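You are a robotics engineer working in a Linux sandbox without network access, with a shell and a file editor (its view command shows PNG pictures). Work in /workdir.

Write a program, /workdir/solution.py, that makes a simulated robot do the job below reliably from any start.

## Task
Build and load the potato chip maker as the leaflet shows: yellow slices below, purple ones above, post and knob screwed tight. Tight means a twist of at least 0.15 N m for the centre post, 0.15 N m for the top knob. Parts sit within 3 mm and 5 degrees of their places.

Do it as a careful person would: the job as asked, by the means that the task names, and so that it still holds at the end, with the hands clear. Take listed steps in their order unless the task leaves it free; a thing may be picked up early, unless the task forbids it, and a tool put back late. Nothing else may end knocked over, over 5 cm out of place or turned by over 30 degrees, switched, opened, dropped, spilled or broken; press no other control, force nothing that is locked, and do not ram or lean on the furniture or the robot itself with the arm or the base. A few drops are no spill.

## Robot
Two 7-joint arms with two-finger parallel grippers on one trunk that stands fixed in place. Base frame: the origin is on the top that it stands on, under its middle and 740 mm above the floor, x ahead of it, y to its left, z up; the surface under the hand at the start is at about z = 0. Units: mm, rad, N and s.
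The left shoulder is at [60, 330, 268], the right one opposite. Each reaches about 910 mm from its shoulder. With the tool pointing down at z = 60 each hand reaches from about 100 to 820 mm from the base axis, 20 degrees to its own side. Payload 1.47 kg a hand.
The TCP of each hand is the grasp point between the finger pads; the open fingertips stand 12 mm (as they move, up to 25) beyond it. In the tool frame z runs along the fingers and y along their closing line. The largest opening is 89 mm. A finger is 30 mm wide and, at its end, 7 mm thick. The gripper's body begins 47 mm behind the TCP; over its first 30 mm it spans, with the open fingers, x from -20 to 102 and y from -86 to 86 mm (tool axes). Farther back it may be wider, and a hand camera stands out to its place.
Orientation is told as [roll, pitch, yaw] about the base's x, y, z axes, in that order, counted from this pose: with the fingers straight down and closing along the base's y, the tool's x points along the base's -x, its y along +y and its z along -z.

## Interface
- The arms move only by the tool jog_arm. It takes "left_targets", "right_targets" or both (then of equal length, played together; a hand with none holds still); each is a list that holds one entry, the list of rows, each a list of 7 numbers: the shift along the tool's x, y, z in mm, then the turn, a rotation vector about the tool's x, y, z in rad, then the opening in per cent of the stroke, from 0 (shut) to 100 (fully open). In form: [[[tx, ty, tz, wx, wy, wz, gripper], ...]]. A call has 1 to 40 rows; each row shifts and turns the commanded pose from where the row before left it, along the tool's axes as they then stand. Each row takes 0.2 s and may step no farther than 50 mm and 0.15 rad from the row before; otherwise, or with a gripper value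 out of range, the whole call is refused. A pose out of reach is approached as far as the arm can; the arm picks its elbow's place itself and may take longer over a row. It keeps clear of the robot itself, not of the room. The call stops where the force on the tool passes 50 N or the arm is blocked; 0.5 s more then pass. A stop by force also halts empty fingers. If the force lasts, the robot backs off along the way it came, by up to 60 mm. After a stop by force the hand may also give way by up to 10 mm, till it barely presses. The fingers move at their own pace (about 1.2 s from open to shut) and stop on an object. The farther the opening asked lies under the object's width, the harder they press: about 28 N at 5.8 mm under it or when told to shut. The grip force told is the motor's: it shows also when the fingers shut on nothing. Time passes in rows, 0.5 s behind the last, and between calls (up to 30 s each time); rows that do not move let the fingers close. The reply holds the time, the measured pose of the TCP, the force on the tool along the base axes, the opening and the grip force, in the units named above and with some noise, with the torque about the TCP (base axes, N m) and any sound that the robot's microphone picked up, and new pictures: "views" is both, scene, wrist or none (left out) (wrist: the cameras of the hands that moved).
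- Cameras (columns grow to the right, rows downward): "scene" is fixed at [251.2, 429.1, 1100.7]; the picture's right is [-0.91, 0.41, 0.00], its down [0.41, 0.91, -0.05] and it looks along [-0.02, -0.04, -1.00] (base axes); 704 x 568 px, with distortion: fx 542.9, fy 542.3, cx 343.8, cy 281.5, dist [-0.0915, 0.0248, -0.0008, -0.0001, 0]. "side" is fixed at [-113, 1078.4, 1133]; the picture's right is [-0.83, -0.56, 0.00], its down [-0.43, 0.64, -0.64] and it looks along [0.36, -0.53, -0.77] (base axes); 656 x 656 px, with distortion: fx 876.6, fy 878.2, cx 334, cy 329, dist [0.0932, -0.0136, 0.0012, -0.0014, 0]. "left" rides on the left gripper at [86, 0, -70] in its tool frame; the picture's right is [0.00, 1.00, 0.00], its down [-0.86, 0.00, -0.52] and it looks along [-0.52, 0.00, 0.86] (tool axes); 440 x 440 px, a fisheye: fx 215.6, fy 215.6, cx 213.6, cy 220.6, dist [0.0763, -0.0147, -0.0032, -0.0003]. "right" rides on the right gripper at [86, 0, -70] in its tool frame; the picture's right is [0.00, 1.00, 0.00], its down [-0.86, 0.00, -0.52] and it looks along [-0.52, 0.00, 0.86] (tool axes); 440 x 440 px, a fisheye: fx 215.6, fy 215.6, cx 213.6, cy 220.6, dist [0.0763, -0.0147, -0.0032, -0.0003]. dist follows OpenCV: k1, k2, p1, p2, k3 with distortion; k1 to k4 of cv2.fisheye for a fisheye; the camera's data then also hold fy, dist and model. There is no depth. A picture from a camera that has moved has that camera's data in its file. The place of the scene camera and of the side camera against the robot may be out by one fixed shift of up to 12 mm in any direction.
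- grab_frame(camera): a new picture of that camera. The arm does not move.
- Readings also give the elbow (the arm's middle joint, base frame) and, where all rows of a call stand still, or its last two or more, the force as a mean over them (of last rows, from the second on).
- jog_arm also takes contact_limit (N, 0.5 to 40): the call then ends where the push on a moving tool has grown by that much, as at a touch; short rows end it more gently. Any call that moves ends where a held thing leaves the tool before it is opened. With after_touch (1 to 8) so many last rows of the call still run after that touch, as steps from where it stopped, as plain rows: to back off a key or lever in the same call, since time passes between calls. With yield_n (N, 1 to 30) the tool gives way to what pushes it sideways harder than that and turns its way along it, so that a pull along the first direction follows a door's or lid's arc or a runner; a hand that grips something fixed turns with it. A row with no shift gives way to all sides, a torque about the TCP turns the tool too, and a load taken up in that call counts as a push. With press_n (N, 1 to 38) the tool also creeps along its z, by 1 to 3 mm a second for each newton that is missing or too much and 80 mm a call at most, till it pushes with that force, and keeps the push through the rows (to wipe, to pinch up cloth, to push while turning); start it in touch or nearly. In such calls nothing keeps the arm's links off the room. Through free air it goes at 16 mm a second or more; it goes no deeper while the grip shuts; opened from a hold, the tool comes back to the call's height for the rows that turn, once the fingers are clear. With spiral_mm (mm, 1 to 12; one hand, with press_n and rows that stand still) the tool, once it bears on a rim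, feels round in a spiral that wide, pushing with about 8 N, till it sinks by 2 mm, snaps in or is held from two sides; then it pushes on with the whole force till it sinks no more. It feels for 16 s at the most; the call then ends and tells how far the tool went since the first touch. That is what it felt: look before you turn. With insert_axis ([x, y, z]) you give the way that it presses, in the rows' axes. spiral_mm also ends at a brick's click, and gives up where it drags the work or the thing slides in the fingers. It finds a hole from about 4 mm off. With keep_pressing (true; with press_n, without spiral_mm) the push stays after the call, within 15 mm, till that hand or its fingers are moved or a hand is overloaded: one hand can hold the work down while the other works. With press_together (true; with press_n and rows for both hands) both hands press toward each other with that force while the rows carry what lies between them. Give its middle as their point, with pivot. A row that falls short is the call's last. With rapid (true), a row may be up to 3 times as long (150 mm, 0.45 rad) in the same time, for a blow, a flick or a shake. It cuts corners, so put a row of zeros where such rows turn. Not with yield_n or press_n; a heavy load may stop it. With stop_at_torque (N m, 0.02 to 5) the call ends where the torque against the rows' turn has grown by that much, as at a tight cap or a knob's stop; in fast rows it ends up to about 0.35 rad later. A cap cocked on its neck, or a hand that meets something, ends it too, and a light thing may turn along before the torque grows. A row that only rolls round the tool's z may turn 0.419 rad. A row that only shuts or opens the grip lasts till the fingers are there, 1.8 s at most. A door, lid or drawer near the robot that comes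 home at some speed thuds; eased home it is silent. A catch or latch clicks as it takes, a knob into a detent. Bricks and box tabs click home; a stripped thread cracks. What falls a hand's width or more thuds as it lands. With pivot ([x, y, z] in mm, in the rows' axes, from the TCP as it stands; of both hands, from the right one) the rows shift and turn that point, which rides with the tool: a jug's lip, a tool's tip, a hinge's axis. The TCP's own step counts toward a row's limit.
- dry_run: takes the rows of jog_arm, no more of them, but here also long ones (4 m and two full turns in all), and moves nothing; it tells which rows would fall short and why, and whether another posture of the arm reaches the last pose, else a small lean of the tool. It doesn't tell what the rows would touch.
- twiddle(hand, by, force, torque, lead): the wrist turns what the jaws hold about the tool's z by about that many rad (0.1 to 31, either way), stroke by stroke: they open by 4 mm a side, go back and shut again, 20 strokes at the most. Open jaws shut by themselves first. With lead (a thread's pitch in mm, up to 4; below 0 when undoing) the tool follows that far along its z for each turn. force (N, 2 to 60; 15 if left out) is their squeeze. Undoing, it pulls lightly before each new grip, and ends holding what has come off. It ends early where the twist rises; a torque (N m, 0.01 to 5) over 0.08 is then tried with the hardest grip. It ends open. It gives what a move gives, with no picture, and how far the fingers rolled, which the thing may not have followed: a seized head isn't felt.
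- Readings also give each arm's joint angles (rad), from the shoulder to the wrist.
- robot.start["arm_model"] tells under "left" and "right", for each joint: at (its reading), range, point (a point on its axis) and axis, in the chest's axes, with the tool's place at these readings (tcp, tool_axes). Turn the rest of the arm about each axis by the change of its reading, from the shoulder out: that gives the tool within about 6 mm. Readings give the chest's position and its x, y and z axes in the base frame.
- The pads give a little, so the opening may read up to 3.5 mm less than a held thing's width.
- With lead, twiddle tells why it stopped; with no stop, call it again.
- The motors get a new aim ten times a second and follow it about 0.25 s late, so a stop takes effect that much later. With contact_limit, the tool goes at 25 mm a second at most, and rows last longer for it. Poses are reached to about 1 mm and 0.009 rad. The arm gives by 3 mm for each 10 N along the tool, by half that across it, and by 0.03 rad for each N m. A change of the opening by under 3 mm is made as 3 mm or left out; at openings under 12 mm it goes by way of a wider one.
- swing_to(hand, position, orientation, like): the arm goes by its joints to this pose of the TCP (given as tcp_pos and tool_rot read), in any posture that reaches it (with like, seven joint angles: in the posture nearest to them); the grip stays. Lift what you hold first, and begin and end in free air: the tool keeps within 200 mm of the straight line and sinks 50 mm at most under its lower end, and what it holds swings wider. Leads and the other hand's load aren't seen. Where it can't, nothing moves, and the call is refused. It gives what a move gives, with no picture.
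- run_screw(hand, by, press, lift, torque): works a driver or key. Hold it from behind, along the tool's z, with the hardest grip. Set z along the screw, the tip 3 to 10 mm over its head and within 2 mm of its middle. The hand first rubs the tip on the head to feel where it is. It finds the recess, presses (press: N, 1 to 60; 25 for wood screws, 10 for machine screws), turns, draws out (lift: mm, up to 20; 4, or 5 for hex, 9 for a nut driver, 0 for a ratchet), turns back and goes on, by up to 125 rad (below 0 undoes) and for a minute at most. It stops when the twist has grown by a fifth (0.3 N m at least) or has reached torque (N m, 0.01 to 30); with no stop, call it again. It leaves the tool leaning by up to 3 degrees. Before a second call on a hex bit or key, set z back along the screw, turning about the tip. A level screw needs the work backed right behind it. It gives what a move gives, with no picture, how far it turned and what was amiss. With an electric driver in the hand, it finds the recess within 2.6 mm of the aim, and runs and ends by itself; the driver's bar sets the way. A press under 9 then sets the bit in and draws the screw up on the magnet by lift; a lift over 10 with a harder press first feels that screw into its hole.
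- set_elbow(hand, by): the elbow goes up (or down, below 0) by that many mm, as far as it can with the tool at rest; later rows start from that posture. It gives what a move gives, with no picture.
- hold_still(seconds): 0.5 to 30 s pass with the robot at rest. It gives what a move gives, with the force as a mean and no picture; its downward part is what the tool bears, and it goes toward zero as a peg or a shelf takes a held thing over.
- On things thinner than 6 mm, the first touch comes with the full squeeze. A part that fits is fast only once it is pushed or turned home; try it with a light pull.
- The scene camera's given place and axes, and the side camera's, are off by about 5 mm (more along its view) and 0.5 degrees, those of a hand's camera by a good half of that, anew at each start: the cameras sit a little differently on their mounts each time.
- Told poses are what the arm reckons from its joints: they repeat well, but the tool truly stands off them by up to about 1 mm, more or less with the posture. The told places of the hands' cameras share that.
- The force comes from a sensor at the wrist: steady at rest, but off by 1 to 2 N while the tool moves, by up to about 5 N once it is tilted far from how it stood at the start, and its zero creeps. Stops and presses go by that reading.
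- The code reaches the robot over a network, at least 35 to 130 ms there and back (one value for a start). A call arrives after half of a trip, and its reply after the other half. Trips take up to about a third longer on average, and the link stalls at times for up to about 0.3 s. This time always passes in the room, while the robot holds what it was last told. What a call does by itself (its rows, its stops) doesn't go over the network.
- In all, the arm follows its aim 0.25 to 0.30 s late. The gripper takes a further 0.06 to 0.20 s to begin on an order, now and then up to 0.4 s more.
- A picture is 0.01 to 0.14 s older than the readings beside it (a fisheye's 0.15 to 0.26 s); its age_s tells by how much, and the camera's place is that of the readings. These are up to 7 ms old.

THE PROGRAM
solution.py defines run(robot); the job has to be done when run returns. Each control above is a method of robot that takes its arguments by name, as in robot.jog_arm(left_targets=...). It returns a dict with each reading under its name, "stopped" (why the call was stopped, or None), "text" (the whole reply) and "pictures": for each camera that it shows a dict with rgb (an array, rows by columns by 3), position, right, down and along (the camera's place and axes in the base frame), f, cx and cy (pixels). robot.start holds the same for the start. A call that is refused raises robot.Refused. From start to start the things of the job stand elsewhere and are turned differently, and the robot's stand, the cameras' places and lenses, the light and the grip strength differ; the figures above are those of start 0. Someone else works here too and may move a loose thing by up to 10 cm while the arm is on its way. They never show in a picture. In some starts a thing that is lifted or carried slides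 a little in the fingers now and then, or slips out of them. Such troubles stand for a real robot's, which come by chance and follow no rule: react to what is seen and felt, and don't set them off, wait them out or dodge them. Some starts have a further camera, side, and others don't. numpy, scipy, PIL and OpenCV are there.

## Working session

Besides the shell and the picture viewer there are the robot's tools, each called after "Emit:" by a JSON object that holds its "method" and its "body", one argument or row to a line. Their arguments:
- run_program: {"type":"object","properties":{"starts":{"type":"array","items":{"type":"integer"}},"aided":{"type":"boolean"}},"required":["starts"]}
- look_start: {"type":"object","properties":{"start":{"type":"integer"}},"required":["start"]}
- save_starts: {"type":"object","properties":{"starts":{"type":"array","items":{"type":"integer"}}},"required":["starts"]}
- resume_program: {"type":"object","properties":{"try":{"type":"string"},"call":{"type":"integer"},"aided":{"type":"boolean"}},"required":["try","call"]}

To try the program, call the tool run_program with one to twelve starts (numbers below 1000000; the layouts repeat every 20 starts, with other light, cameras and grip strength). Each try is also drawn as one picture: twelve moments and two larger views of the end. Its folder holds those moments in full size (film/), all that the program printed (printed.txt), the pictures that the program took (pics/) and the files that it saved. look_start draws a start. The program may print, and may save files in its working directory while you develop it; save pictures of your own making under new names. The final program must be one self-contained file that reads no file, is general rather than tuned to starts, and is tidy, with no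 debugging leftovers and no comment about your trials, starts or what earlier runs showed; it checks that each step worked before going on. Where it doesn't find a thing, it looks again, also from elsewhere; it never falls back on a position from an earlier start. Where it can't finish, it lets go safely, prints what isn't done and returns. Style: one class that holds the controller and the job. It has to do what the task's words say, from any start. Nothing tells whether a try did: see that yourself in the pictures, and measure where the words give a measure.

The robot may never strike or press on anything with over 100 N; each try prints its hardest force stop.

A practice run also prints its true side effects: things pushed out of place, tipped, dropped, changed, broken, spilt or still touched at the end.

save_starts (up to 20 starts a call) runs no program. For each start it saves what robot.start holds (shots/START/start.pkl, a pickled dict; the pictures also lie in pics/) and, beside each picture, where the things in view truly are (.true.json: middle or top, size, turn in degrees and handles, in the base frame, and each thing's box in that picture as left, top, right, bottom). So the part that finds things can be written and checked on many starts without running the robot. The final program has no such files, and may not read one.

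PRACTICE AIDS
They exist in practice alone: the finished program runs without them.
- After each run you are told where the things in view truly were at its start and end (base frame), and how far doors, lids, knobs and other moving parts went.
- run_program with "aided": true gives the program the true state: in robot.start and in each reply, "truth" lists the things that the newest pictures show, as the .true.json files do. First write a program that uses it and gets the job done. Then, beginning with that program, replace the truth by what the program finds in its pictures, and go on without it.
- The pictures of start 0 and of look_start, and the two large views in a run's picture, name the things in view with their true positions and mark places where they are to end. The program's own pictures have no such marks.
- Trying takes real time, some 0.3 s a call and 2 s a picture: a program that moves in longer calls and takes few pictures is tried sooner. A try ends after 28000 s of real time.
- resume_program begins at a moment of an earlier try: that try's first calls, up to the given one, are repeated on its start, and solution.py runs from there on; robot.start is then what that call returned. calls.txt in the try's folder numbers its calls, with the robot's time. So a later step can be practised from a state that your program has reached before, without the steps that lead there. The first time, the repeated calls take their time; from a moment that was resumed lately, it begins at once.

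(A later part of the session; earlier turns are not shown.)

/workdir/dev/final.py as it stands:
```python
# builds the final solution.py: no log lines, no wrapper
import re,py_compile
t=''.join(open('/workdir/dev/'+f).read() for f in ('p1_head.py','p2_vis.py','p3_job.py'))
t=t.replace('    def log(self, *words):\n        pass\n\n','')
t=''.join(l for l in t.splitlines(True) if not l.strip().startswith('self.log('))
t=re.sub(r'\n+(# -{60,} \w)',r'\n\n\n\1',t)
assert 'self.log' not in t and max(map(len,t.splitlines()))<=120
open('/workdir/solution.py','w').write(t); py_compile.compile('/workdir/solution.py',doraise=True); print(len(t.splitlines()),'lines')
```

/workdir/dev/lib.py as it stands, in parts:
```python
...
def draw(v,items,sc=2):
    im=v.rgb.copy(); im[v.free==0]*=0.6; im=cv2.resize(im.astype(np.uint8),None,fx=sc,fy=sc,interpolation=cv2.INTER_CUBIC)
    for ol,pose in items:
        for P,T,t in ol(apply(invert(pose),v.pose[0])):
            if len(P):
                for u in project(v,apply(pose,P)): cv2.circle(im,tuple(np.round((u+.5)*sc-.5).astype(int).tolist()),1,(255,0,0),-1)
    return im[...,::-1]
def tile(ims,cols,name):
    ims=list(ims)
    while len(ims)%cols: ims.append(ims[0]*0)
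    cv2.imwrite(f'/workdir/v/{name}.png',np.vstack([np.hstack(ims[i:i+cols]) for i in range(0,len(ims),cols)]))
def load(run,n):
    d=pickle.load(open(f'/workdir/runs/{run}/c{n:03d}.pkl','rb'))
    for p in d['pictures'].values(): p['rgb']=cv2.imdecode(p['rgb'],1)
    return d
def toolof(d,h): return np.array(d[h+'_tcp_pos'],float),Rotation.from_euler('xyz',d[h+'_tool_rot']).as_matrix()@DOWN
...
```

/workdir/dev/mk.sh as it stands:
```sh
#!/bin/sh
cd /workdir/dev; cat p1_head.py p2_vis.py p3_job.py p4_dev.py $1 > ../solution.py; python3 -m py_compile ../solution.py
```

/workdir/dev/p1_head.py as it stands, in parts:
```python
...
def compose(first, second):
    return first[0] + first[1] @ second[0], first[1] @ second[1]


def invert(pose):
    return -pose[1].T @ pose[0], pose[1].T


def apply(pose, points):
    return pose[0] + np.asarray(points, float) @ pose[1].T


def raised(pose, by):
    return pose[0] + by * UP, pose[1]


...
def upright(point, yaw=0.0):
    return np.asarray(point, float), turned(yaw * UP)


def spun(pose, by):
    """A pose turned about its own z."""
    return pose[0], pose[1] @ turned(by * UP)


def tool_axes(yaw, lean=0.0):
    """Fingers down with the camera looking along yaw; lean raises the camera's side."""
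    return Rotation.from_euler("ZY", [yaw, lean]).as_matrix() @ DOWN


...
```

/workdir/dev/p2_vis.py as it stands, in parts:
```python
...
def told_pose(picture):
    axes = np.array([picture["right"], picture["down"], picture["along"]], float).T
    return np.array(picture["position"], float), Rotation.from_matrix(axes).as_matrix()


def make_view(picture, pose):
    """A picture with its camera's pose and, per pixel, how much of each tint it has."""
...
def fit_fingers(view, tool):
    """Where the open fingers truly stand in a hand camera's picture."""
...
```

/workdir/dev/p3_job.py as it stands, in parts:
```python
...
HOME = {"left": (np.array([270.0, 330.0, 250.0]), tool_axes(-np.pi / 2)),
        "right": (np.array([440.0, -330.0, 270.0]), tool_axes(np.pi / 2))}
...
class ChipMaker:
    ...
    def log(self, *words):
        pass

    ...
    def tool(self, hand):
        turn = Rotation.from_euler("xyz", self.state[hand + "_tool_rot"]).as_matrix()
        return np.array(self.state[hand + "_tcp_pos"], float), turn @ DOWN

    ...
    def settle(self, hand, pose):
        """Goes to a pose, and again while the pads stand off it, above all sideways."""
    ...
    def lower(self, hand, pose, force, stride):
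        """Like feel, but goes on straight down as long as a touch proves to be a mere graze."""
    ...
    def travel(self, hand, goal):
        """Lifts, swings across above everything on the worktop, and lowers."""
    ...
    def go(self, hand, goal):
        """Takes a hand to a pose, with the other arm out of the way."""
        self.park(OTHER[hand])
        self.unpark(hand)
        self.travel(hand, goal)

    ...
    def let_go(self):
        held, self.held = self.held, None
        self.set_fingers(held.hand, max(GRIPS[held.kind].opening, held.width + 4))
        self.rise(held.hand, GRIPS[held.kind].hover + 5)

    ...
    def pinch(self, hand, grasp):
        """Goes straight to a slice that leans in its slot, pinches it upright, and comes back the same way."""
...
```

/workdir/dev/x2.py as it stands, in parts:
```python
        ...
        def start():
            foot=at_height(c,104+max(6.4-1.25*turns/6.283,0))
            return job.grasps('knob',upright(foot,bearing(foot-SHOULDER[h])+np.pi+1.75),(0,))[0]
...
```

View /workdir/runs/136_start1039/pics/001_left.png

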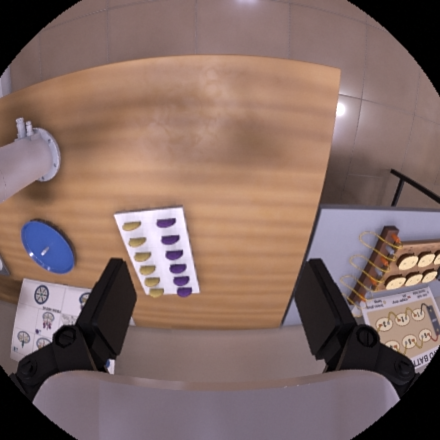

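```bash
cd /workdir && mkdir -p v && cat > dev/y1.py <<'EOF'
exec(open('/workdir/dev/lib.py').read())
import sys
def cals(run,hand='left'):
    out=[]
    for f in sorted(glob.glob(f'/workdir/runs/{run}/c*.pkl')):
        d=load(run,int(f[-7:-4]))
        if hand in d['pictures'] and d[hand+'_width']>88:
            p=d['pictures'][hand]; told=told_pose(p); t=toolof(d,hand); v=make_view(p,told); fi=fit_fingers(v,t)
            rel=compose(invert(t),fi.pose)
            out.append((int(f[-7:-4]),fi.match,rel[0],np.degrees(Rotation.from_matrix(rel[1]).as_rotvec()),v,fi.pose))
    return out
if __name__=='__main__':
  for run in sys.argv[1:]:
    print(run); c=cals(run)
    for n,m,p,r,v,pose in c: print('  ',n,round(m,2),p,r,'pads',apply(compose(invert(toolof(load(run,n),'left')),pose),[0,0,25]))
    if '1039' in run: tile([draw(v,[(finger_outline,pose)],3)[700:1200] for n,m,p,r,v,pose in c[:3]],1,'cal1039')
EOF
python3 dev/y1.py 137_start1039 137_start1037 137_start1033 134_start1005
```

```text
137_start1039
   1 0.92 [ 4.16  0.74 -3.2 ] [ 0.56 -0.01 -0.51] pads [ 4.15  0.5  21.8 ]
   7 0.98 [ 4.14  1.19 -4.92] [-0.05  0.03  0.13] pads [ 4.15  1.22 20.08]
   38 1.0 [ 4.08  1.25 -4.6 ] [-0.09  0.05  0.13] pads [ 4.1   1.29 20.4 ]
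   39 1.0 [ 4.08  1.16 -4.7 ] [-0.09  0.05  0.12] pads [ 4.1  1.2 20.3]
   42 1.0 [ 3.82  1.07 -4.68] [-0.11  0.04  0.12] pads [ 3.84  1.12 20.32]
   44 1.0 [ 3.92  0.75 -4.61] [-0.05  0.05  0.09] pads [ 3.95  0.77 20.39]
   158 1.0 [ 4.19  1.21 -5.08] [-0.08  0.02  0.15] pads [ 4.2   1.24 19.92]
   161 0.95 [ 4.49  0.84 -5.11] [-0.04  0.04  0.12] pads [ 4.51  0.86 19.89]
   258 1.0 [ 4.23  1.14 -4.51] [-0.06  0.04  0.1 ] pads [ 4.25  1.17 20.49]
   296 1.0 [ 3.9   1.12 -4.52] [-0.1   0.05  0.14] pads [ 3.93  1.16 20.48]
   444 1.0 [ 3.75  1.06 -4.5 ] [-0.06  0.05  0.08] pads [ 3.77  1.09 20.5 ]
   446 1.0 [ 4.03  0.8  -4.28] [-0.07  0.05  0.11] pads [ 4.06  0.84 20.72]
   529 1.0 [ 4.07  0.81 -4.34] [-0.1   0.06  0.14] pads [ 4.1   0.86 20.66]
   531 1.0 [ 4.3   1.09 -4.71] [-0.07  0.05  0.13] pads [ 4.32  1.12 20.29]
   666 1.0 [ 3.74  0.97 -3.91] [-0.09  0.06  0.1 ] pads [ 3.77  1.   21.08]
137_start1037
   1 1.0 [ 4.54  4.9  -2.72] [ 0.23 -0.   -0.25] pads [ 4.54  4.8  22.28]
   7 1.0 [ 4.78  4.99 -2.78] [ 0.23 -0.03 -0.24] pads [ 4.77  4.89 22.22]
   52 1.0 [ 4.58  4.73 -2.93] [ 0.19 -0.02 -0.17] pads [ 4.57  4.65 22.07]
   163 1.0 [ 5.1   4.87 -2.83] [ 0.17 -0.03 -0.19] pads [ 5.09  4.8  22.17]
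   463 1.0 [ 4.73  4.89 -2.8 ] [ 0.17 -0.02 -0.17] pads [ 4.72  4.81 22.2 ]
   584 0.97 [ 4.85  4.62 -2.61] [ 0.23 -0.02 -0.2 ] pads [ 4.85  4.52 22.39]
137_start1033
   1 1.0 [ 3.34 -1.84 -2.35] [-0.07 -0.    0.14] pads [ 3.34 -1.8  22.65]
   7 0.97 [ 3.68 -1.98 -2.43] [-0.06 -0.    0.14] pads [ 3.68 -1.95 22.57]
   45 1.0 [ 3.11 -2.08 -2.19] [-0.12  0.01  0.18] pads [ 3.11 -2.03 22.81]
   46 1.0 [ 3.12 -2.09 -2.1 ] [-0.12  0.02  0.16] pads [ 3.13 -2.04 22.9 ]
   49 1.0 [ 3.25 -1.89 -1.92] [-0.01  0.01  0.08] pads [ 3.25 -1.89 23.08]
   51 1.0 [ 3.47 -1.78 -2.15] [-0.03  0.02  0.12] pads [ 3.48 -1.76 22.85]
   162 1.0 [ 3.23 -2.26 -2.51] [-0.06  0.02  0.15] pads [ 3.24 -2.24 22.49]
   305 1.0 [ 3.01 -1.76 -1.96] [-0.08  0.02  0.15] pads [ 3.01 -1.73 23.04]
   334 0.92 [ 3.2  -1.98 -2.65] [-0.05 -0.01  0.15] pads [ 3.2  -1.96 22.35]
   503 1.0 [ 3.34 -2.29 -2.52] [-0.1  -0.02  0.14] pads [ 3.33 -2.25 22.48]
   505 1.0 [ 3.57 -1.9  -2.35] [-0.02  0.    0.09] pads [ 3.57 -1.9  22.65]
   622 0.99 [ 3.09 -1.87 -1.8 ] [-0.06  0.02  0.11] pads [ 3.1  -1.84 23.2 ]
134_start1005
   1 0.98 [-1.09  3.42 -0.76] [ 0.09  0.02 -0.02] pads [-1.08  3.38 24.24]
   7 0.97 [-1.26  3.49 -0.47] [ 0.11  0.04 -0.04] pads [-1.24  3.44 24.53]
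   34 1.0 [-0.97  3.09 -0.12] [ 0.12  0.05 -0.02] pads [-0.95  3.04 24.88]
   35 1.0 [-0.98  3.08 -0.03] [ 0.13  0.05 -0.03] pads [-0.96  3.03 24.97]
   38 1.0 [-1.38  3.61 -0.39] [ 0.15  0.03 -0.06] pads [-1.37  3.54 24.61]
   40 1.0 [-1.19  3.53 -0.18] [ 0.1   0.05 -0.01] pads [-1.17  3.49 24.82]
   156 1.0 [-1.09  3.36 -0.18] [ 0.17  0.02 -0.07] pads [-1.08  3.29 24.82]
   291 1.0 [-0.71  3.08 -0.56] [ 0.13  0.05 -0.05] pads [-0.68  3.02 24.44]
   448 1.0 [-1.08  3.06 -0.54] [ 0.16  0.04 -0.06] pads [-1.06  2.99 24.46]
   450 1.0 [-1.09  3.39 -0.48] [ 0.16  0.05 -0.08] pads [-1.07  3.32 24.52]
   571 1.0 [-1.07  3.06 -0.35] [ 0.14  0.04 -0.05] pads [-1.06  3.   24.65]
```

View /workdir/v/cal1039.png

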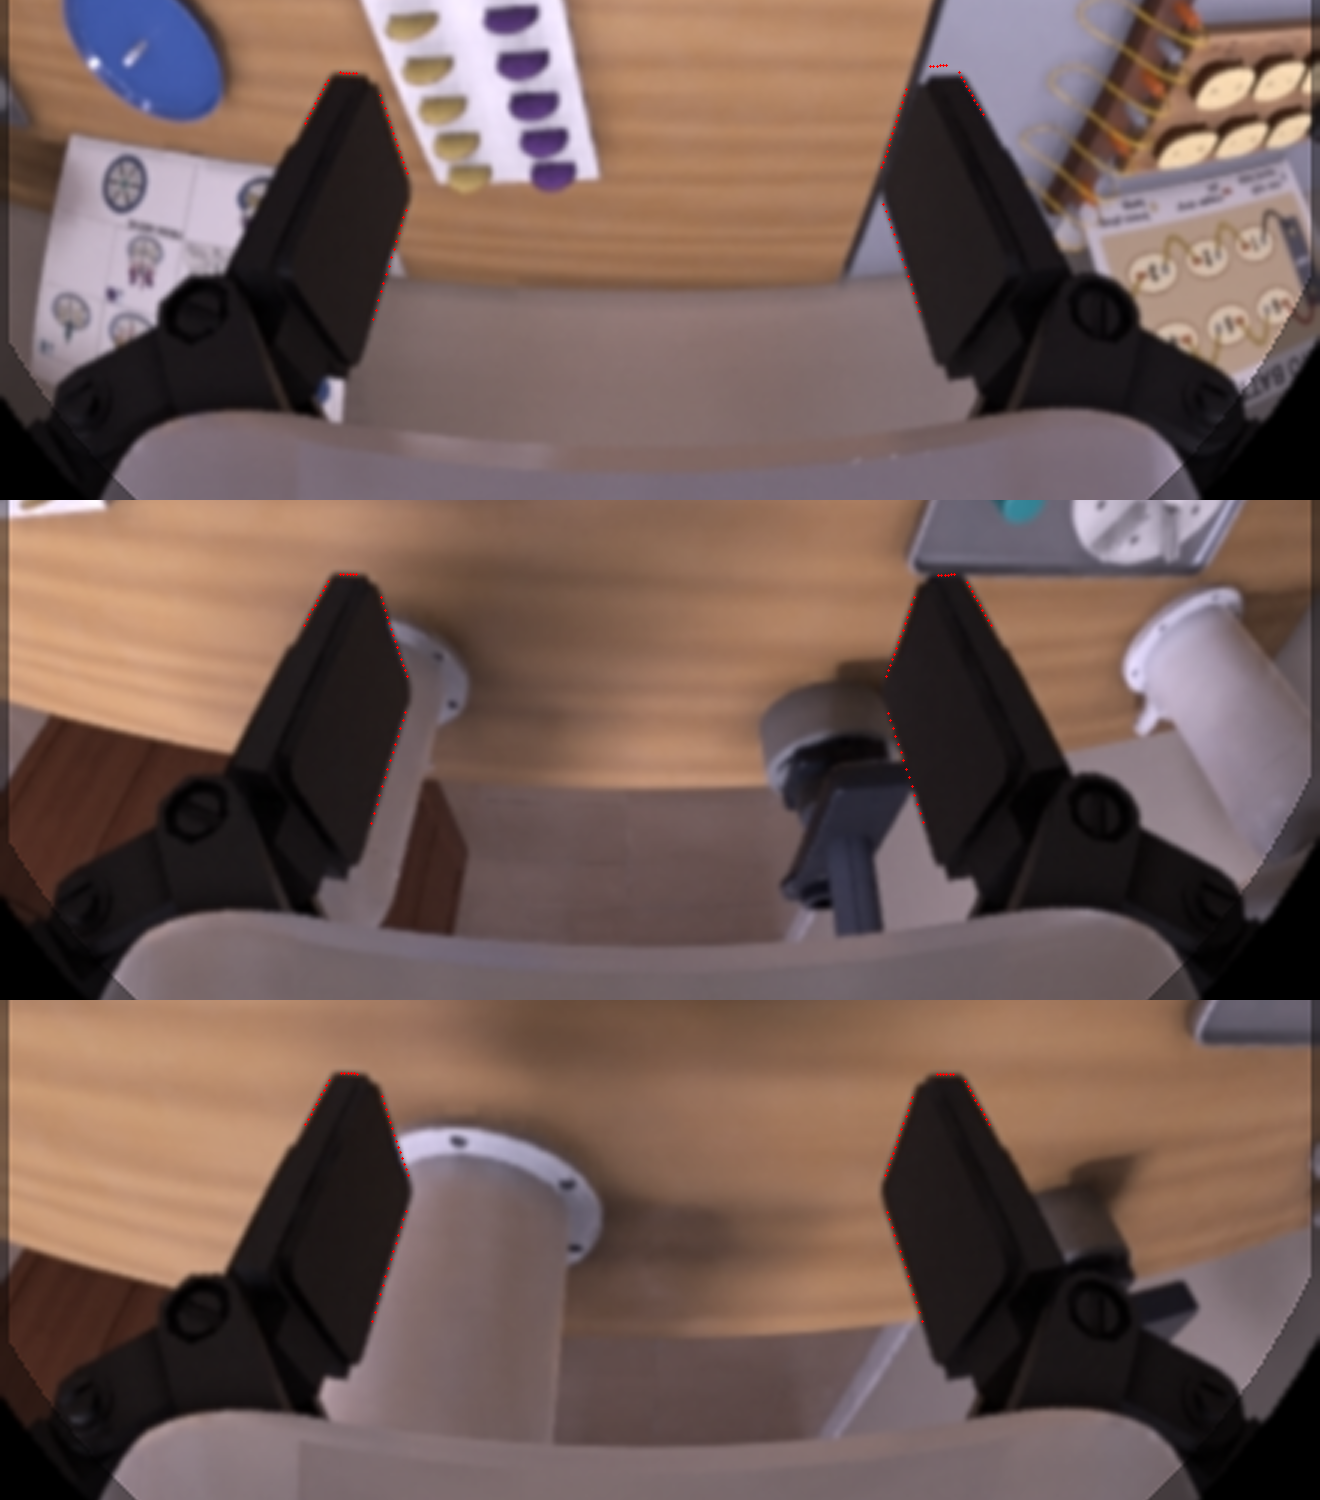

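```bash
cd /workdir && nproc && cat > dev/y2.py <<'EOF'
exec(open('/workdir/dev/lib.py').read())
import sys,os
from multiprocessing import Pool
cv2.setNumThreads(1)
def one(run):
    res=[]
    try:
        by={'left':[],'right':[]}
        for f in sorted(glob.glob(f'/workdir/runs/{run}/c*.pkl')):
            d=pickle.load(open(f,'rb'))
            for h,p in d['pictures'].items():
                if h in by and d[h+'_width']>88.3 and len(by[h])<8:
                    p['rgb']=cv2.imdecode(p['rgb'],1); told=told_pose(p); fi=fit_fingers(make_view(p,told),toolof(d,h))
                    m=compose(invert(told),fi.pose)
                    by[h].append((int(f[-7:-4]),fi.match,m))
        for h,c in by.items():
            if len(c)<4: continue
            pts=np.array([[0,0,15],[0,0,65],[0,0,150]])
            P=np.array([apply(m,pts) for _,_,m in c]); med=np.median(P,0)
            for (n,ma,m),p in zip(c,P): res.append((run,h,n,ma,*np.linalg.norm(p-med,axis=1)))
    except Exception as e: print(run,e)
    return res
runs=sorted({f.split('/')[3] for f in glob.glob('/workdir/runs/*/c001.pkl')})
seen={}; [seen.__setitem__(r.split('start')[1],r) for r in runs if len(glob.glob(f'/workdir/runs/{r}/c*.pkl'))>40]
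print(len(seen))
with Pool(os.cpu_count()) as p: R=sum(p.map(one,list(seen.values())),[])
pickle.dump(R,open('/tmp/cal.pkl','wb'))
A=np.array([r[3:] for r in R])
for lo,hi in ((0,.85),(.85,.9),(.9,.93),(.93,.95),(.95,.97),(.97,.99),(.99,1.1)):
    k=(A[:,0]>=lo)&(A[:,0]<hi)
    if k.any(): print(lo,hi,k.sum(),'first',sum(1 for r,x in zip(R,k) if x and r[2]<3),'median',np.median(A[k,1:],0),'p95',np.percentile(A[k,1:],95,0),'max',A[k,1:].max(0))
for r in sorted(R,key=lambda r:-r[5])[:20]: print(r[:3],np.round(r[3:],2))
EOF
timeout 560 python3 dev/y2.py
```

```text
2
157
0 0.85 16 first 0 median [0.07 0.09 0.2 ] p95 [0.67 0.65 0.6 ] max [0.72 0.68 0.62]
0.85 0.9 52 first 2 median [0.09 0.11 0.16] p95 [0.42 0.42 0.44] max [0.83 0.86 0.9 ]
0.9 0.93 61 first 1 median [0.06 0.1  0.17] p95 [0.5  0.49 0.51] max [1.31 1.57 2.19]
0.93 0.95 71 first 8 median [0.06 0.09 0.15] p95 [0.35 0.37 0.5 ] max [0.47 0.48 0.56]
0.95 0.97 116 first 15 median [0.06 0.09 0.15] p95 [0.42 0.42 0.46] max [0.7  0.67 0.71]
0.97 0.99 280 first 70 median [0.05 0.09 0.15] p95 [0.35 0.37 0.44] max [0.8  0.78 0.78]
0.99 1.1 1048 first 133 median [0.05 0.08 0.15] p95 [0.54 0.53 0.53] max [1.04 1.03 1.03]
('137_start1039', 'left', 1) [0.92 1.31 1.57 2.19]
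('031_start247', 'left', 167) [1.   1.04 1.03 1.03]
('028_start206', 'left', 286) [0.85 0.83 0.86 0.9 ]
('110_start931', 'left', 468) [1.   0.87 0.86 0.84]
('028_start206', 'left', 256) [1.   0.77 0.8  0.83]
('128_start997', 'left', 169) [1.   0.77 0.79 0.81]
('019_start60', 'left', 1) [0.99 0.8  0.78 0.75]
('128_start997', 'left', 452) [1.   0.8  0.78 0.75]
('031_start244', 'left', 444) [1.   0.79 0.77 0.75]
('019_start54', 'right', 277) [1.   0.77 0.77 0.76]
('012_start115', 'left', 227) [1.   0.74 0.76 0.77]
('044_start117', 'right', 36) [1.   0.78 0.74 0.67]
('019_start60', 'left', 6) [1.   0.72 0.74 0.76]
('110_start919', 'left', 110) [1.   0.74 0.73 0.71]
('044_start117', 'right', 35) [1.   0.77 0.72 0.65]
('065_start628', 'right', 2) [1.   0.7  0.72 0.77]
('110_start919', 'left', 107) [1.   0.73 0.71 0.67]
('062_start602', 'right', 204) [1.   0.66 0.7  0.74]
('123_start956', 'left', 251) [1.   0.71 0.69 0.65]
('062_start609', 'left', 219) [0.81 0.72 0.68 0.62]
```

```bash
cd /workdir && cp dev/p3_job.py dev/p3_v13.bak && grep -n "def calibrate" -A 13 dev/p3_job.py && grep -n "def put_slice" -A 24 dev/p3_job.py && grep -n "def swing" -A 24 dev/p3_job.py && grep -n "def line_up" -A 40 dev/p3_lineup2.bak; cat dev/h_line.py | head -40
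```

```text
284:    def calibrate(self, hand):
285-        """Finds from the open fingers where the camera sits on the hand."""
286-        if self.tries:
287-            self.travel(hand, (HOME[hand][0], tool_axes(np.pi / 2 - self.tries * np.pi / 5)))
288-        picture = self.picture(hand)
289-        told = told_pose(picture)
290-        fingers = fit_fingers(make_view(picture, told), self.tool(hand))
291-        self.log("calibrate", hand, fingers.match)
292-        if fingers.match < max(0.85 - 0.1 * self.tries, 0.3):
293-            raise RuntimeError(f"the {hand} camera does not show its fingers well")
294-        self.mount[hand] = compose(invert(fingers.pose), told)
295-
296-    def look(self, hand):
297-        picture, tool = self.picture(hand), self.tool(hand)
849:    def put_slice(self, tier):
850-        """Stands the held slice in an empty slot, on the side of its arm if that goes."""
851-        hand = self.held.hand
852-        empty = sorted(set(range(6)) - self.filled[tier], key=lambda k: flat(self.slot(tier, k)[0] - SHOULDER[hand]))
853-        empty = [k for k in empty if np.isfinite(self.strain(hand, self.slot_grasps(tier, k)).min())]
854-        if not empty:  # a slice is round, so its free side may count as the top for the other hand
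855-            self.held.pose = compose(self.held.pose, (np.zeros(3), DOWN))
856-            raise RuntimeError(f"the {hand} hand does not reach an empty slot")
857-        k = empty[self.tries // 2 % len(empty)]
858-        view, grasp = self.reach_slot(hand, tier, k)
859-        tool = self.tool(hand)
860-        middle = held_middle(view, tool, apply(tool, self.held.pose[0]), COLOURS[tier])
861-        seat = self.slot(tier, k)[0] - grasp[1] @ apply(invert(tool), middle), grasp[1]
862-        self.settle(hand, raised(seat, 17))
863-        left = self.lower(hand, seat, 3, 2.0)
864-        self.log("slice down", k, left, "slid", apply(invert(tool), middle) - self.held.pose[0], ((self.tool(hand)[0] - seat[0]) @ seat[1]).round(1), self.state[hand + "_contact_force"])
865-        if left > min(6 + self.tries, 10):
866-            raise RuntimeError("the slice did not go into its slot")
867-        self.let_go()
868-        self.filled[tier].add(k)
869-
870-    def pinch(self, hand, grasp):
871-        """Goes straight to a slice that leans in its slot, pinches it upright, and comes back the same way."""
872-        start = self.tool(hand)
873-        self.opening[hand] = SLICE_GRIP.opening
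197:    def swing(self, hand, goal):
198-        """Goes by the joints, so that the arm arrives with its elbow up."""
199-        start, pose = self.tool(hand), righted(goal)
200-        if righted(start) is not start:
201-            self.move(hand, righted(start))
202-        posture = self.postures(hand, [pose])[0]
203-        if np.isnan(posture).any():
204-            raise RuntimeError(f"the {hand} arm cannot reach")
205-        try:
206-            self.state = self.robot.swing_to(hand=hand, position=pose[0].tolist(), like=posture.tolist(),
207-                                             orientation=Rotation.from_matrix(pose[1] @ DOWN).as_euler("xyz").tolist())
208-            trouble = self.state["stopped"]
209-        except self.robot.Refused as refusal:
210-            trouble = str(refusal)
211-        self.check_hold()
212-        if trouble:
213-            self.barred[hand].append(posture)
214-            raise RuntimeError(trouble)
215-        if pose is not goal:
216-            self.move(hand, goal)
217-
218-    def travel(self, hand, goal):
219-        """Lifts, swings across above everything on the worktop, and lowers."""
220-        start = self.tool(hand)
221-        if flat(goal[0] - start[0]) > 15 or np.linalg.norm(turn_between(start[1], goal[1])) > 0.2:


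def dev_hook(job):
    spy = job.robot
    def summary(tag):
        seen = {}
        for camera in [c for c in ('scene', 'side', 'left', 'right') if c in spy.start['pictures']]:
            for t in spy.r.grab_frame(camera=camera)['truth']: seen[t['name'][:6], round(t['centre'][0] / 8), round(t['centre'][1] / 8), t['centre'][2]] = t
        T = list(seen.values())
        print(tag, 'yellow', [t['tilt'] for t in T if 'yellow' in t['name']], [(t['name'][-4:], *map(int, t['centre']), int(t['yaw'])) for t in T if t['name'][-4:] in ('dish', 'knob', 'ring', 'post') and t['centre'][2] > 15])
    screw_on, reset, plan = job.screw_on, job.reset_upper_ring, job.plan
    def screw(kind):
        global MOST_SKEW
        MOST_SKEW = 0.0 if kind == 'knob' and not job.tries else 0.08
        screw_on(kind); summary(kind)
    def again():
        print('skew', round(np.degrees(job.skew()), 1)); reset(); summary('reset')
    job.screw_on, job.reset_upper_ring = screw, again
    screw.__name__ = 'screw_on'
    job.plan = lambda: plan()[:8]
```

```bash
cd /workdir && python3 - <<'EOF'
p='dev/p3_job.py'; s=open(p).read()
old='''        """Finds from the open fingers where the camera sits on the hand."""
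        if self.tries:
            self.travel(hand, (HOME[hand][0], tool_axes(np.pi / 2 - self.tries * np.pi / 5)))
'''
new='''        """Finds from the open fingers where the camera sits on the hand; dark edges behind them can mislead."""
        if self.tries:
            self.go(hand, spun(HOME[hand], self.tries / 4))
'''
assert old in s; s=s.replace(old,new)
old='max(0.85 - 0.1 * self.tries, 0.3)'; assert old in s; s=s.replace(old,'0.95 - 0.01 * self.tries ** 2')
a=s.index('        self.settle(hand, raised(seat, 17))'); b=s.index('    def pinch(self, hand, grasp):')
s=s[:a]+'''        for aside in (0.0, 1.0, -1.0):
            aim = compose(seat, upright([0, aside, 0]))
            self.settle(hand, raised(aim, 17))
            left = self.lower(hand, aim, 3, 2.0)
            self.log("slice down", k, aside, left, "slid", apply(invert(tool), middle) - self.held.pose[0], ((self.tool(hand)[0] - seat[0]) @ seat[1]).round(1), self.state[hand + "_contact_force"])
            if left <= min(6 + self.tries, 10):
                self.let_go()
                self.filled[tier].add(k)
                return
        raise RuntimeError("the slice did not go into its slot")

'''+s[b:]
open(p,'w').write(s)
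EOF
cat > dev/h_cal.py <<'EOF'


def dev_hook(job):
    """1039: keeps the bad first calibration (tests the nudges). Others: rejects the first three fits of each hand (tests the retries)."""
    global fit_fingers
    real, n = fit_fingers, [0]
    bad = abs(job.robot.start['truth'][0]['centre'][0] - 324) < 1
    def fake(view, tool):
        f = real(view, tool); n[0] += 1
        job.log('true match', f.match)
        f.match = 1.0 if bad else f.match * (job.tries >= 3)
        return f
    fit_fingers = fake
    if not bad:
        plan = job.plan
        job.plan = lambda: plan()[:3]
EOF
python3 - <<'EOF'
import pickle
d=pickle.load(open('/workdir/runs/137_start1039/c001.pkl','rb')); print([(t['name'],t['centre']) for t in d['truth']][:4])
EOF
sh dev/mk.sh h_cal.py && echo built
```

```text
[('drip dish', [324.0, 249.0, 21.0]), ('slotted ring', [233.0, -208.0, 13.0]), ('yellow potato slice', [232.0, 548.0, 28.0]), ('yellow potato slice', [275.0, 553.0, 28.0])]
built
```

```bash
cd /workdir && sed -i "s/bad = .*/bad = any(list(t['centre'][:2]) == [324, 249] for t in job.robot.start['truth'])/" dev/h_cal.py && sh dev/mk.sh h_cal.py && grep -n "bad =" solution.py
```

```text
1832:    bad = any(list(t['centre'][:2]) == [324, 249] for t in job.robot.start['truth'])
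```

Emit:
{"method": "run_program", "body": {
  "starts": [1039,1026,1030,1021],
  "aided": true
}}

```text
start 1039: the program ran to its end; ended at 943 s after 627 calls; force stops 0; side effects: none; picture: runs/138_start1039/film.png
truly, at the start (base frame, mm): drip dish middle [324.0, 249.0, 21.0], turned 168.0 degrees; slotted ring middle [233.0, -208.0, 13.0], turned -94.0 degrees; yellow potato slice middle [232.0, 548.0, 28.0], turned -84.0 degrees; yellow potato slice middle [275.0, 553.0, 28.0], turned -84.0 degrees; yellow potato slice middle [319.0, 557.0, 28.0], turned -84.0 degrees; yellow potato slice middle [363.0, 562.0, 28.0], turned -84.0 degrees; yellow potato slice middle [407.0, 566.0, 28.0], turned -84.0 degrees; yellow potato slice middle [450.0, 571.0, 28.0], turned -84.0 degrees; slotted ring middle [390.0, -129.0, 13.0], turned -94.0 degrees; purple potato slice middle [223.0, 628.0, 28.0], turned -84.0 degrees; purple potato slice middle [267.0, 632.0, 28.0], turned -84.0 degrees; purple potato slice middle [311.0, 637.0, 28.0], turned -84.0 degrees; purple potato slice middle [355.0, 641.0, 28.0], turned -84.0 degrees; purple potato slice middle [399.0, 646.0, 28.0], turned -84.0 degrees; purple potato slice middle [442.0, 650.0, 28.0], turned -84.0 degrees; centre post middle [395.0, -260.0, 49.0], turned 86.0 degrees
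truly, at the end (base frame, mm): drip dish middle [322.0, 248.0, 21.0], turned 170.0 degrees; slotted ring middle [323.0, 248.0, 95.0], turned -42.0 degrees; yellow potato slice middle [371.0, 259.0, 35.0], turned -167.0 degrees; yellow potato slice middle [357.0, 212.0, 35.0], turned 134.0 degrees; yellow potato slice middle [309.0, 200.0, 35.0], turned 74.0 degrees; yellow potato slice middle [337.0, 295.0, 35.0], turned -105.0 degrees; yellow potato slice middle [276.0, 235.0, 35.0], turned -166.0 degrees; yellow potato slice middle [289.0, 282.0, 35.0], turned 134.0 degrees; slotted ring middle [323.0, 247.0, 19.0], turned -46.0 degrees; purple potato slice middle [359.0, 214.0, 111.0], turned 137.0 degrees; purple potato slice middle [371.0, 262.0, 111.0], turned -163.0 degrees; purple potato slice middle [312.0, 199.0, 111.0], turned 77.0 degrees; purple potato slice middle [335.0, 297.0, 111.0], turned -103.0 degrees; purple potato slice middle [278.0, 233.0, 111.0], turned -163.0 degrees; purple potato slice middle [287.0, 280.0, 111.0], turned 137.0 degrees; centre post middle [322.0, 248.0, 72.0], turned 109.0 degrees
Setback: the yellow slice slipped out of the fingers.
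Setback: the post is not tight on its seat.
The post is tight at 0.55 N m.
The knob is tight at 0.29 N m.

start 1026: the program ran to its end; ended at 90 s after 56 calls; force stops 0; side effects: none; picture: runs/138_start1026/film.png
truly, at the start (base frame, mm): drip dish middle [289.0, -122.0, 21.0], turned 165.0 degrees; slotted ring middle [158.0, -586.0, 13.0], turned -104.0 degrees; yellow potato slice middle [190.0, 77.0, 28.0], turned -92.0 degrees; yellow potato slice middle [234.0, 75.0, 28.0], turned -92.0 degrees; yellow potato slice middle [278.0, 74.0, 28.0], turned -92.0 degrees; yellow potato slice middle [322.0, 73.0, 28.0], turned -92.0 degrees; yellow potato slice middle [366.0, 72.0, 28.0], turned -92.0 degrees; yellow potato slice middle [410.0, 71.0, 28.0], turned -92.0 degrees; slotted ring middle [325.0, -535.0, 13.0], turned -104.0 degrees; purple potato slice middle [192.0, 157.0, 28.0], turned -92.0 degrees; purple potato slice middle [236.0, 155.0, 28.0], turned -92.0 degrees; purple potato slice middle [280.0, 154.0, 28.0], turned -92.0 degrees; purple potato slice middle [324.0, 153.0, 28.0], turned -92.0 degrees; purple potato slice middle [368.0, 152.0, 28.0], turned -92.0 degrees; purple potato slice middle [412.0, 151.0, 28.0], turned -92.0 degrees; centre post middle [308.0, -665.0, 49.0], turned 76.0 degrees
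truly, at the end (base frame, mm): drip dish middle [289.0, -122.0, 21.0], turned 165.0 degrees; slotted ring middle [288.0, -122.0, 19.0], turned 28.0 degrees; yellow potato slice middle [190.0, 77.0, 28.0], turned -92.0 degrees; yellow potato slice middle [234.0, 75.0, 28.0], turned -92.0 degrees; yellow potato slice middle [278.0, 74.0, 28.0], turned -92.0 degrees; yellow potato slice middle [322.0, 73.0, 28.0], turned -92.0 degrees; yellow potato slice middle [366.0, 72.0, 28.0], turned -92.0 degrees; yellow potato slice middle [410.0, 71.0, 28.0], turned -92.0 degrees; slotted ring middle [325.0, -535.0, 13.0], turned -104.0 degrees; purple potato slice middle [192.0, 157.0, 28.0], turned -92.0 degrees; purple potato slice middle [236.0, 155.0, 28.0], turned -92.0 degrees; purple potato slice middle [280.0, 154.0, 28.0], turned -92.0 degrees; purple potato slice middle [324.0, 153.0, 28.0], turned -92.0 degrees; purple potato slice middle [368.0, 152.0, 28.0], turned -92.0 degrees; purple potato slice middle [412.0, 151.0, 28.0], turned -92.0 degrees; centre post middle [308.0, -665.0, 49.0], turned 76.0 degrees
Setback: the left camera does not show its fingers well.
Setback: the left camera does not show its fingers well.
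Setback: the left camera does not show its fingers well.
Setback: the right camera does not show its fingers well.
Setback: the right camera does not show its fingers well.
Setback: the right camera does not show its fingers well.
CRASH : job.run()
         ~~~~~~~^^
  File "solution.py", line 1783, in run
    elif abs(self.skew()) > np.radians(5):
             ~~~~~~~~~^^
  File "solution.py", line 1092, in skew
    return wrap(self.rings[1] - self.rings[0], SIXTH)
                ~~~~~~~~~~^^^
IndexError: list index out of range

start 1030: the program ran to its end; ended at 100 s after 61 calls; force stops 0; side effects: none; picture: runs/138_start1030/film.png
truly, at the start (base frame, mm): drip dish middle [288.0, 358.0, 21.0], turned 31.0 degrees; slotted ring middle [177.0, -52.0, 13.0], turned -92.0 degrees; yellow potato slice middle [165.0, 613.0, 28.0], turned -89.0 degrees; yellow potato slice middle [209.0, 614.0, 28.0], turned -89.0 degrees; yellow potato slice middle [253.0, 615.0, 28.0], turned -89.0 degrees; yellow potato slice middle [297.0, 616.0, 28.0], turned -89.0 degrees; yellow potato slice middle [341.0, 616.0, 28.0], turned -89.0 degrees; yellow potato slice middle [385.0, 617.0, 28.0], turned -89.0 degrees; slotted ring middle [331.0, 32.0, 13.0], turned -92.0 degrees; purple potato slice middle [163.0, 693.0, 28.0], turned -89.0 degrees; purple potato slice middle [207.0, 694.0, 28.0], turned -89.0 degrees; purple potato slice middle [251.0, 695.0, 28.0], turned -89.0 degrees; purple potato slice middle [295.0, 696.0, 28.0], turned -89.0 degrees; purple potato slice middle [339.0, 696.0, 28.0], turned -89.0 degrees; purple potato slice middle [383.0, 697.0, 28.0], turned -89.0 degrees; centre post middle [340.0, -99.0, 49.0], turned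 88.0 degrees
truly, at the end (base frame, mm): drip dish middle [288.0, 358.0, 21.0], turned 31.0 degrees; slotted ring middle [288.0, 358.0, 19.0], turned -83.0 degrees; yellow potato slice middle [165.0, 613.0, 28.0], turned -89.0 degrees; yellow potato slice middle [209.0, 614.0, 28.0], turned -89.0 degrees; yellow potato slice middle [253.0, 615.0, 28.0], turned -89.0 degrees; yellow potato slice middle [297.0, 616.0, 28.0], turned -89.0 degrees; yellow potato slice middle [341.0, 616.0, 28.0], turned -89.0 degrees; yellow potato slice middle [385.0, 617.0, 28.0], turned -89.0 degrees; slotted ring middle [331.0, 32.0, 13.0], turned -92.0 degrees; purple potato slice middle [163.0, 693.0, 28.0], turned -89.0 degrees; purple potato slice middle [207.0, 694.0, 28.0], turned -89.0 degrees; purple potato slice middle [251.0, 695.0, 28.0], turned -89.0 degrees; purple potato slice middle [295.0, 696.0, 28.0], turned -89.0 degrees; purple potato slice middle [339.0, 696.0, 28.0], turned -89.0 degrees; purple potato slice middle [383.0, 697.0, 28.0], turned -89.0 degrees; centre post middle [340.0, -99.0, 49.0], turned 88.0 degrees
Setback: the left camera does not show its fingers well.
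Setback: the left camera does not show its fingers well.
Setback: the left camera does not show its fingers well.
Setback: the right camera does not show its fingers well.
Setback: the right camera does not show its fingers well.
Setback: the right camera does not show its fingers well.
CRASH : job.run()
         ~~~~~~~^^
  File "solution.py", line 1783, in run
    elif abs(self.skew()) > np.radians(5):
             ~~~~~~~~~^^
  File "solution.py", line 1092, in skew
    return wrap(self.rings[1] - self.rings[0], SIXTH)
                ~~~~~~~~~~^^^
IndexError: list index out of range

start 1021: the program ran to its end; ended at 97 s after 62 calls; force stops 0; side effects: none; picture: runs/138_start1021/film.png
truly, at the start (base frame, mm): drip dish middle [347.0, 353.0, 21.0], turned 86.0 degrees; slotted ring middle [247.0, -131.0, 13.0], turned -84.0 degrees; yellow potato slice middle [212.0, 646.0, 28.0], turned -104.0 degrees; yellow potato slice middle [255.0, 636.0, 28.0], turned -104.0 degrees; yellow potato slice middle [298.0, 625.0, 28.0], turned -104.0 degrees; yellow potato slice middle [340.0, 614.0, 28.0], turned -104.0 degrees; yellow potato slice middle [383.0, 603.0, 28.0], turned -104.0 degrees; yellow potato slice middle [426.0, 593.0, 28.0], turned -104.0 degrees; slotted ring middle [387.0, -26.0, 13.0], turned -84.0 degrees; purple potato slice middle [232.0, 724.0, 28.0], turned -104.0 degrees; purple potato slice middle [275.0, 713.0, 28.0], turned -104.0 degrees; purple potato slice middle [317.0, 703.0, 28.0], turned -104.0 degrees; purple potato slice middle [360.0, 692.0, 28.0], turned -104.0 degrees; purple potato slice middle [403.0, 681.0, 28.0], turned -104.0 degrees; purple potato slice middle [445.0, 670.0, 28.0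], turned -104.0 degrees; centre post middle [415.0, -154.0, 49.0], turned 96.0 degrees
truly, at the end (base frame, mm): drip dish middle [347.0, 353.0, 21.0], turned 86.0 degrees; slotted ring middle [247.0, -131.0, 13.0], turned -84.0 degrees; yellow potato slice middle [212.0, 646.0, 28.0], turned -104.0 degrees; yellow potato slice middle [255.0, 636.0, 28.0], turned -104.0 degrees; yellow potato slice middle [298.0, 625.0, 28.0], turned -104.0 degrees; yellow potato slice middle [340.0, 614.0, 28.0], turned -104.0 degrees; yellow potato slice middle [383.0, 603.0, 28.0], turned -104.0 degrees; yellow potato slice middle [426.0, 593.0, 28.0], turned -104.0 degrees; slotted ring middle [347.0, 354.0, 19.0], turned -19.0 degrees; purple potato slice middle [232.0, 724.0, 28.0], turned -104.0 degrees; purple potato slice middle [275.0, 713.0, 28.0], turned -104.0 degrees; purple potato slice middle [317.0, 703.0, 28.0], turned -104.0 degrees; purple potato slice middle [360.0, 692.0, 28.0], turned -104.0 degrees; purple potato slice middle [403.0, 681.0, 28.0], turned -104.0 degrees; purple potato slice middle [445.0, 670.0, 28.0], turned -104.0 degrees; centre post middle [415.0, -154.0, 49.0], turned 96.0 degrees
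Setback: the left camera does not show its fingers well.
Setback: the left camera does not show its fingers well.
Setback: the left camera does not show its fingers well.
Setback: the right camera does not show its fingers well.
Setback: the right camera does not show its fingers well.
Setback: the right camera does not show its fingers well.
CRASH : job.run()
         ~~~~~~~^^
  File "solution.py", line 1783, in run
    elif abs(self.skew()) > np.radians(5):
             ~~~~~~~~~^^
  File "solution.py", line 1092, in skew
    return wrap(self.rings[1] - self.rings[0], SIXTH)
                ~~~~~~~~~~^^^
IndexError: list index out of range
```

```bash
cd /workdir && grep -h "slice down\|stands" runs/138_start1039/log.txt | cut -c1-110; grep -h "true match" runs/138_start10[23][016]/log.txt | awk '{printf "%s ", $5}'; echo; python3 dev/final.py && cp solution.py dev/final_v11.py && diff dev/final_v10.py solution.py; python3 -m pyflakes solution.py 2>&1 | head; awk 'length>120' solution.py | wc -l; grep -n "open(\|pickle\|truth\|self.log" solution.py
```

```text
[59 93.7] slice down 1 0.0 0.6 slid [-0.  0. -1.] [ 0.4 -0.7 -0.6] [0.0, 0.2, 0.6]
[80 120.6] slice down 2 0.0 0.9 slid [-0.   0.   0.5] [ 0.1 -0.4 -0.9] [-0.1, 0.0, 0.8]
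[97 142.7] slice down 0 0.0 1.2 slid [ 0.   0.  -1.5] [ 0.2  0.4 -1.2] [0.1, -0.2, 0.2]
[113 166.5] slice down 3 0.0 1.2 slid [ 0.  -0.  -1.5] [ 0.1 -0.  -1.2] [-0.2, -0.3, 0.7]
[152 218.7] slice down 4 0.0 1.2 slid [-0.   0.  -1.5] [ 0.2  0.6 -1.2] [0.2, 0.0, 2.3]
[171 243.7] slice down 5 0.0 1.4 slid [-0.   0.  -1.5] [ 0.1  0.1 -1.4] [-0.5, 0.4, 0.8]
[213 300.4] stands [323.91 246.1   39.09] 1.0 0.92
[274 416.7] stands [325.25 248.63  30.74] 1.0 0.84
[278 421.9] stands [323.34 246.25  30.92] 1.0 0.71
[298 450.6] stands [324.63 248.35  30.41] 1.0 0.82
[387 562.1] stands [323.52 246.67 113.67] 1.0 0.83
[488 755.3] stands [324.71 248.36 106.3 ] 1.0 0.74
[524 802.1] slice down 1 0.0 0.05 slid [-0.   -0.   -0.75] [-0.7 -0.5 -0.1] [0.5, 0.4, 0.0]
[544 829.3] slice down 2 0.0 0.85 slid [-0.    0.   -1.25] [ 0.5 -0.5 -0.9] [0.0, 0.3, 0.4]
[564 855.4] slice down 0 0.0 1.2 slid [ 0.01 -0.   -1.5 ] [-0.2 -0.7 -1.2] [-1.0, 0.4, 0.1]
[583 880.6] slice down 3 0.0 1.0 slid [-0.    0.01 -1.5 ] [ 0.  -0.5 -1. ] [0.3, 0.3, 0.4]
[603 908.4] slice down 5 0.0 1.0 slid [ 0.  -0.  -1.5] [-0.3 -0.5 -1. ] [0.3, 0.5, 0.6]
[619 930.6] slice down 4 0.0 1.1 slid [ 0.01 -0.   -1.5 ] [-0.2 -0.6 -1.1] [-0.1, 0.4, 2.0]
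1.0 0.93 1.0 1.0 0.93 1.0 0.99 1.0 0.99 0.92 1.0 1.0 0.97 0.99 1.0 0.97 0.99 0.95 1.0 0.99 0.92 1.0 1.0 0.98 
1756 lines
980c980
<         """Finds from the open fingers where the camera sits on the hand."""
---
>         """Finds from the open fingers where the camera sits on the hand; dark edges behind them can mislead."""
982c982
<             self.travel(hand, (HOME[hand][0], tool_axes(np.pi / 2 - self.tries * np.pi / 5)))
---
>             self.go(hand, spun(HOME[hand], self.tries / 4))
986c986
<         if fingers.match < max(0.85 - 0.1 * self.tries, 0.3):
---
>         if fingers.match < 0.95 - 0.01 * self.tries ** 2:
1536,1541c1536,1544
<         self.settle(hand, raised(seat, 17))
<         left = self.lower(hand, seat, 3, 2.0)
<         if left > min(6 + self.tries, 10):
<             raise RuntimeError("the slice did not go into its slot")
<         self.let_go()
<         self.filled[tier].add(k)
---
>         for aside in (0.0, 1.0, -1.0):
>             aim = compose(seat, upright([0, aside, 0]))
>             self.settle(hand, raised(aim, 17))
>             left = self.lower(hand, aim, 3, 2.0)
>             if left <= min(6 + self.tries, 10):
>                 self.let_go()
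>                 self.filled[tier].add(k)
>                 return
>         raise RuntimeError("the slice did not go into its slot")
python3.13: No module named pyflakes
0
```

```bash
cd /workdir && cat > dev/h_nudge.py <<'EOF'


def dev_hook(job):
    global held_middle
    real, errors = held_middle, itertools.cycle([1.8, -1.8, 2.2, -2.2, 1.5, -1.5])
    def fake(view, tool, middle, colour):
        e = next(errors); job.log('error', e)
        return real(view, tool, middle, colour) + e * tool[1][:, 1]
    held_middle = fake
    plan = job.plan
    job.plan = lambda: plan()[:4]
    job.skew = lambda: 0.0
EOF
sh dev/mk.sh h_nudge.py && echo built
```

```text
built
```

Emit:
{"method": "run_program", "body": {
  "starts": [1020,1026],
  "aided": true
}}

```text
start 1020: the program ran to its end; ended at 247 s after 175 calls; force stops 0; side effects: none; picture: runs/139_start1020/film.png
truly, at the start (base frame, mm): drip dish middle [322.0, 311.0, 21.0], turned 58.0 degrees; slotted ring middle [239.0, -54.0, 13.0], turned -89.0 degrees; yellow potato slice middle [214.0, 578.0, 28.0], turned -93.0 degrees; yellow potato slice middle [258.0, 576.0, 28.0], turned -93.0 degrees; yellow potato slice middle [302.0, 574.0, 28.0], turned -93.0 degrees; yellow potato slice middle [345.0, 571.0, 28.0], turned -93.0 degrees; yellow potato slice middle [389.0, 569.0, 28.0], turned -93.0 degrees; yellow potato slice middle [433.0, 567.0, 28.0], turned -93.0 degrees; slotted ring middle [389.0, 37.0, 13.0], turned -89.0 degrees; purple potato slice middle [218.0, 658.0, 28.0], turned -93.0 degrees; purple potato slice middle [262.0, 656.0, 28.0], turned -93.0 degrees; purple potato slice middle [306.0, 654.0, 28.0], turned -93.0 degrees; purple potato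 slice middle [350.0, 651.0, 28.0], turned -93.0 degrees; purple potato slice middle [394.0, 649.0, 28.0], turned -93.0 degrees; purple potato slice middle [438.0, 646.0, 28.0], turned -93.0 degrees; centre post middle [405.0, -93.0, 49.0], turned 91.0 degrees
truly, at the end (base frame, mm): drip dish middle [322.0, 311.0, 21.0], turned 58.0 degrees; slotted ring middle [321.0, 311.0, 19.0], turned -32.0 degrees; yellow potato slice middle [364.0, 283.0, 35.0], turned 148.0 degrees; yellow potato slice middle [366.0, 335.0, 35.0], turned -152.0 degrees; yellow potato slice middle [320.0, 259.0, 35.0], turned 90.0 degrees; yellow potato slice middle [323.0, 361.0, 35.0], turned -93.0 degrees; yellow potato slice middle [279.0, 288.0, 35.0], turned -152.0 degrees; yellow potato slice middle [281.0, 336.0, 35.0], turned 148.0 degrees; slotted ring middle [389.0, 37.0, 13.0], turned -89.0 degrees; purple potato slice middle [218.0, 658.0, 28.0], turned -93.0 degrees; purple potato slice middle [262.0, 656.0, 28.0], turned -93.0 degrees; purple potato slice middle [306.0, 654.0, 28.0], turned -93.0 degrees; purple potato slice middle [350.0, 651.0, 28.0], turned -93.0 degrees; purple potato slice middle [394.0, 649.0, 28.0], turned -93.0 degrees; purple potato slice middle [438.0, 646.0, 28.0], turned -93.0 degrees; centre post middle [405.0, -93.0, 49.0], turned 91.0 degrees

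start 1026: the program ran to its end; ended at 265 s after 179 calls; force stops 0; side effects: none; picture: runs/139_start1026/film.png
truly, at the start (base frame, mm): drip dish middle [289.0, -122.0, 21.0], turned 165.0 degrees; slotted ring middle [158.0, -586.0, 13.0], turned -104.0 degrees; yellow potato slice middle [190.0, 77.0, 28.0], turned -92.0 degrees; yellow potato slice middle [234.0, 75.0, 28.0], turned -92.0 degrees; yellow potato slice middle [278.0, 74.0, 28.0], turned -92.0 degrees; yellow potato slice middle [322.0, 73.0, 28.0], turned -92.0 degrees; yellow potato slice middle [366.0, 72.0, 28.0], turned -92.0 degrees; yellow potato slice middle [410.0, 71.0, 28.0], turned -92.0 degrees; slotted ring middle [325.0, -535.0, 13.0], turned -104.0 degrees; purple potato slice middle [192.0, 157.0, 28.0], turned -92.0 degrees; purple potato slice middle [236.0, 155.0, 28.0], turned -92.0 degrees; purple potato slice middle [280.0, 154.0, 28.0], turned -92.0 degrees; purple potato slice middle [324.0, 153.0, 28.0], turned -92.0 degrees; purple potato slice middle [368.0, 152.0, 28.0], turned -92.0 degrees; purple potato slice middle [412.0, 151.0, 28.0], turned -92.0 degrees; centre post middle [308.0, -665.0, 49.0], turned 76.0 degrees
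truly, at the end (base frame, mm): drip dish middle [289.0, -122.0, 21.0], turned 165.0 degrees; slotted ring middle [290.0, -122.0, 19.0], turned 25.0 degrees; yellow potato slice middle [329.0, -150.0, 35.0], turned -35.0 degrees; yellow potato slice middle [286.0, -170.0, 35.0], turned -95.0 degrees; yellow potato slice middle [334.0, -101.0, 35.0], turned 26.0 degrees; yellow potato slice middle [244.0, -144.0, 35.0], turned 26.0 degrees; yellow potato slice middle [248.0, -94.0, 35.0], turned -35.0 degrees; yellow potato slice middle [294.0, -71.0, 35.0], turned -94.0 degrees; slotted ring middle [325.0, -535.0, 13.0], turned -104.0 degrees; purple potato slice middle [192.0, 157.0, 28.0], turned -92.0 degrees; purple potato slice middle [236.0, 155.0, 28.0], turned -92.0 degrees; purple potato slice middle [280.0, 154.0, 28.0], turned -92.0 degrees; purple potato slice middle [324.0, 153.0, 28.0], turned -92.0 degrees; purple potato slice middle [368.0, 152.0, 28.0], turned -92.0 degrees; purple potato slice middle [412.0, 151.0, 28.0], turned -92.0 degrees; centre post middle [308.0, -665.0, 49.0], turned 76.0 degrees
```

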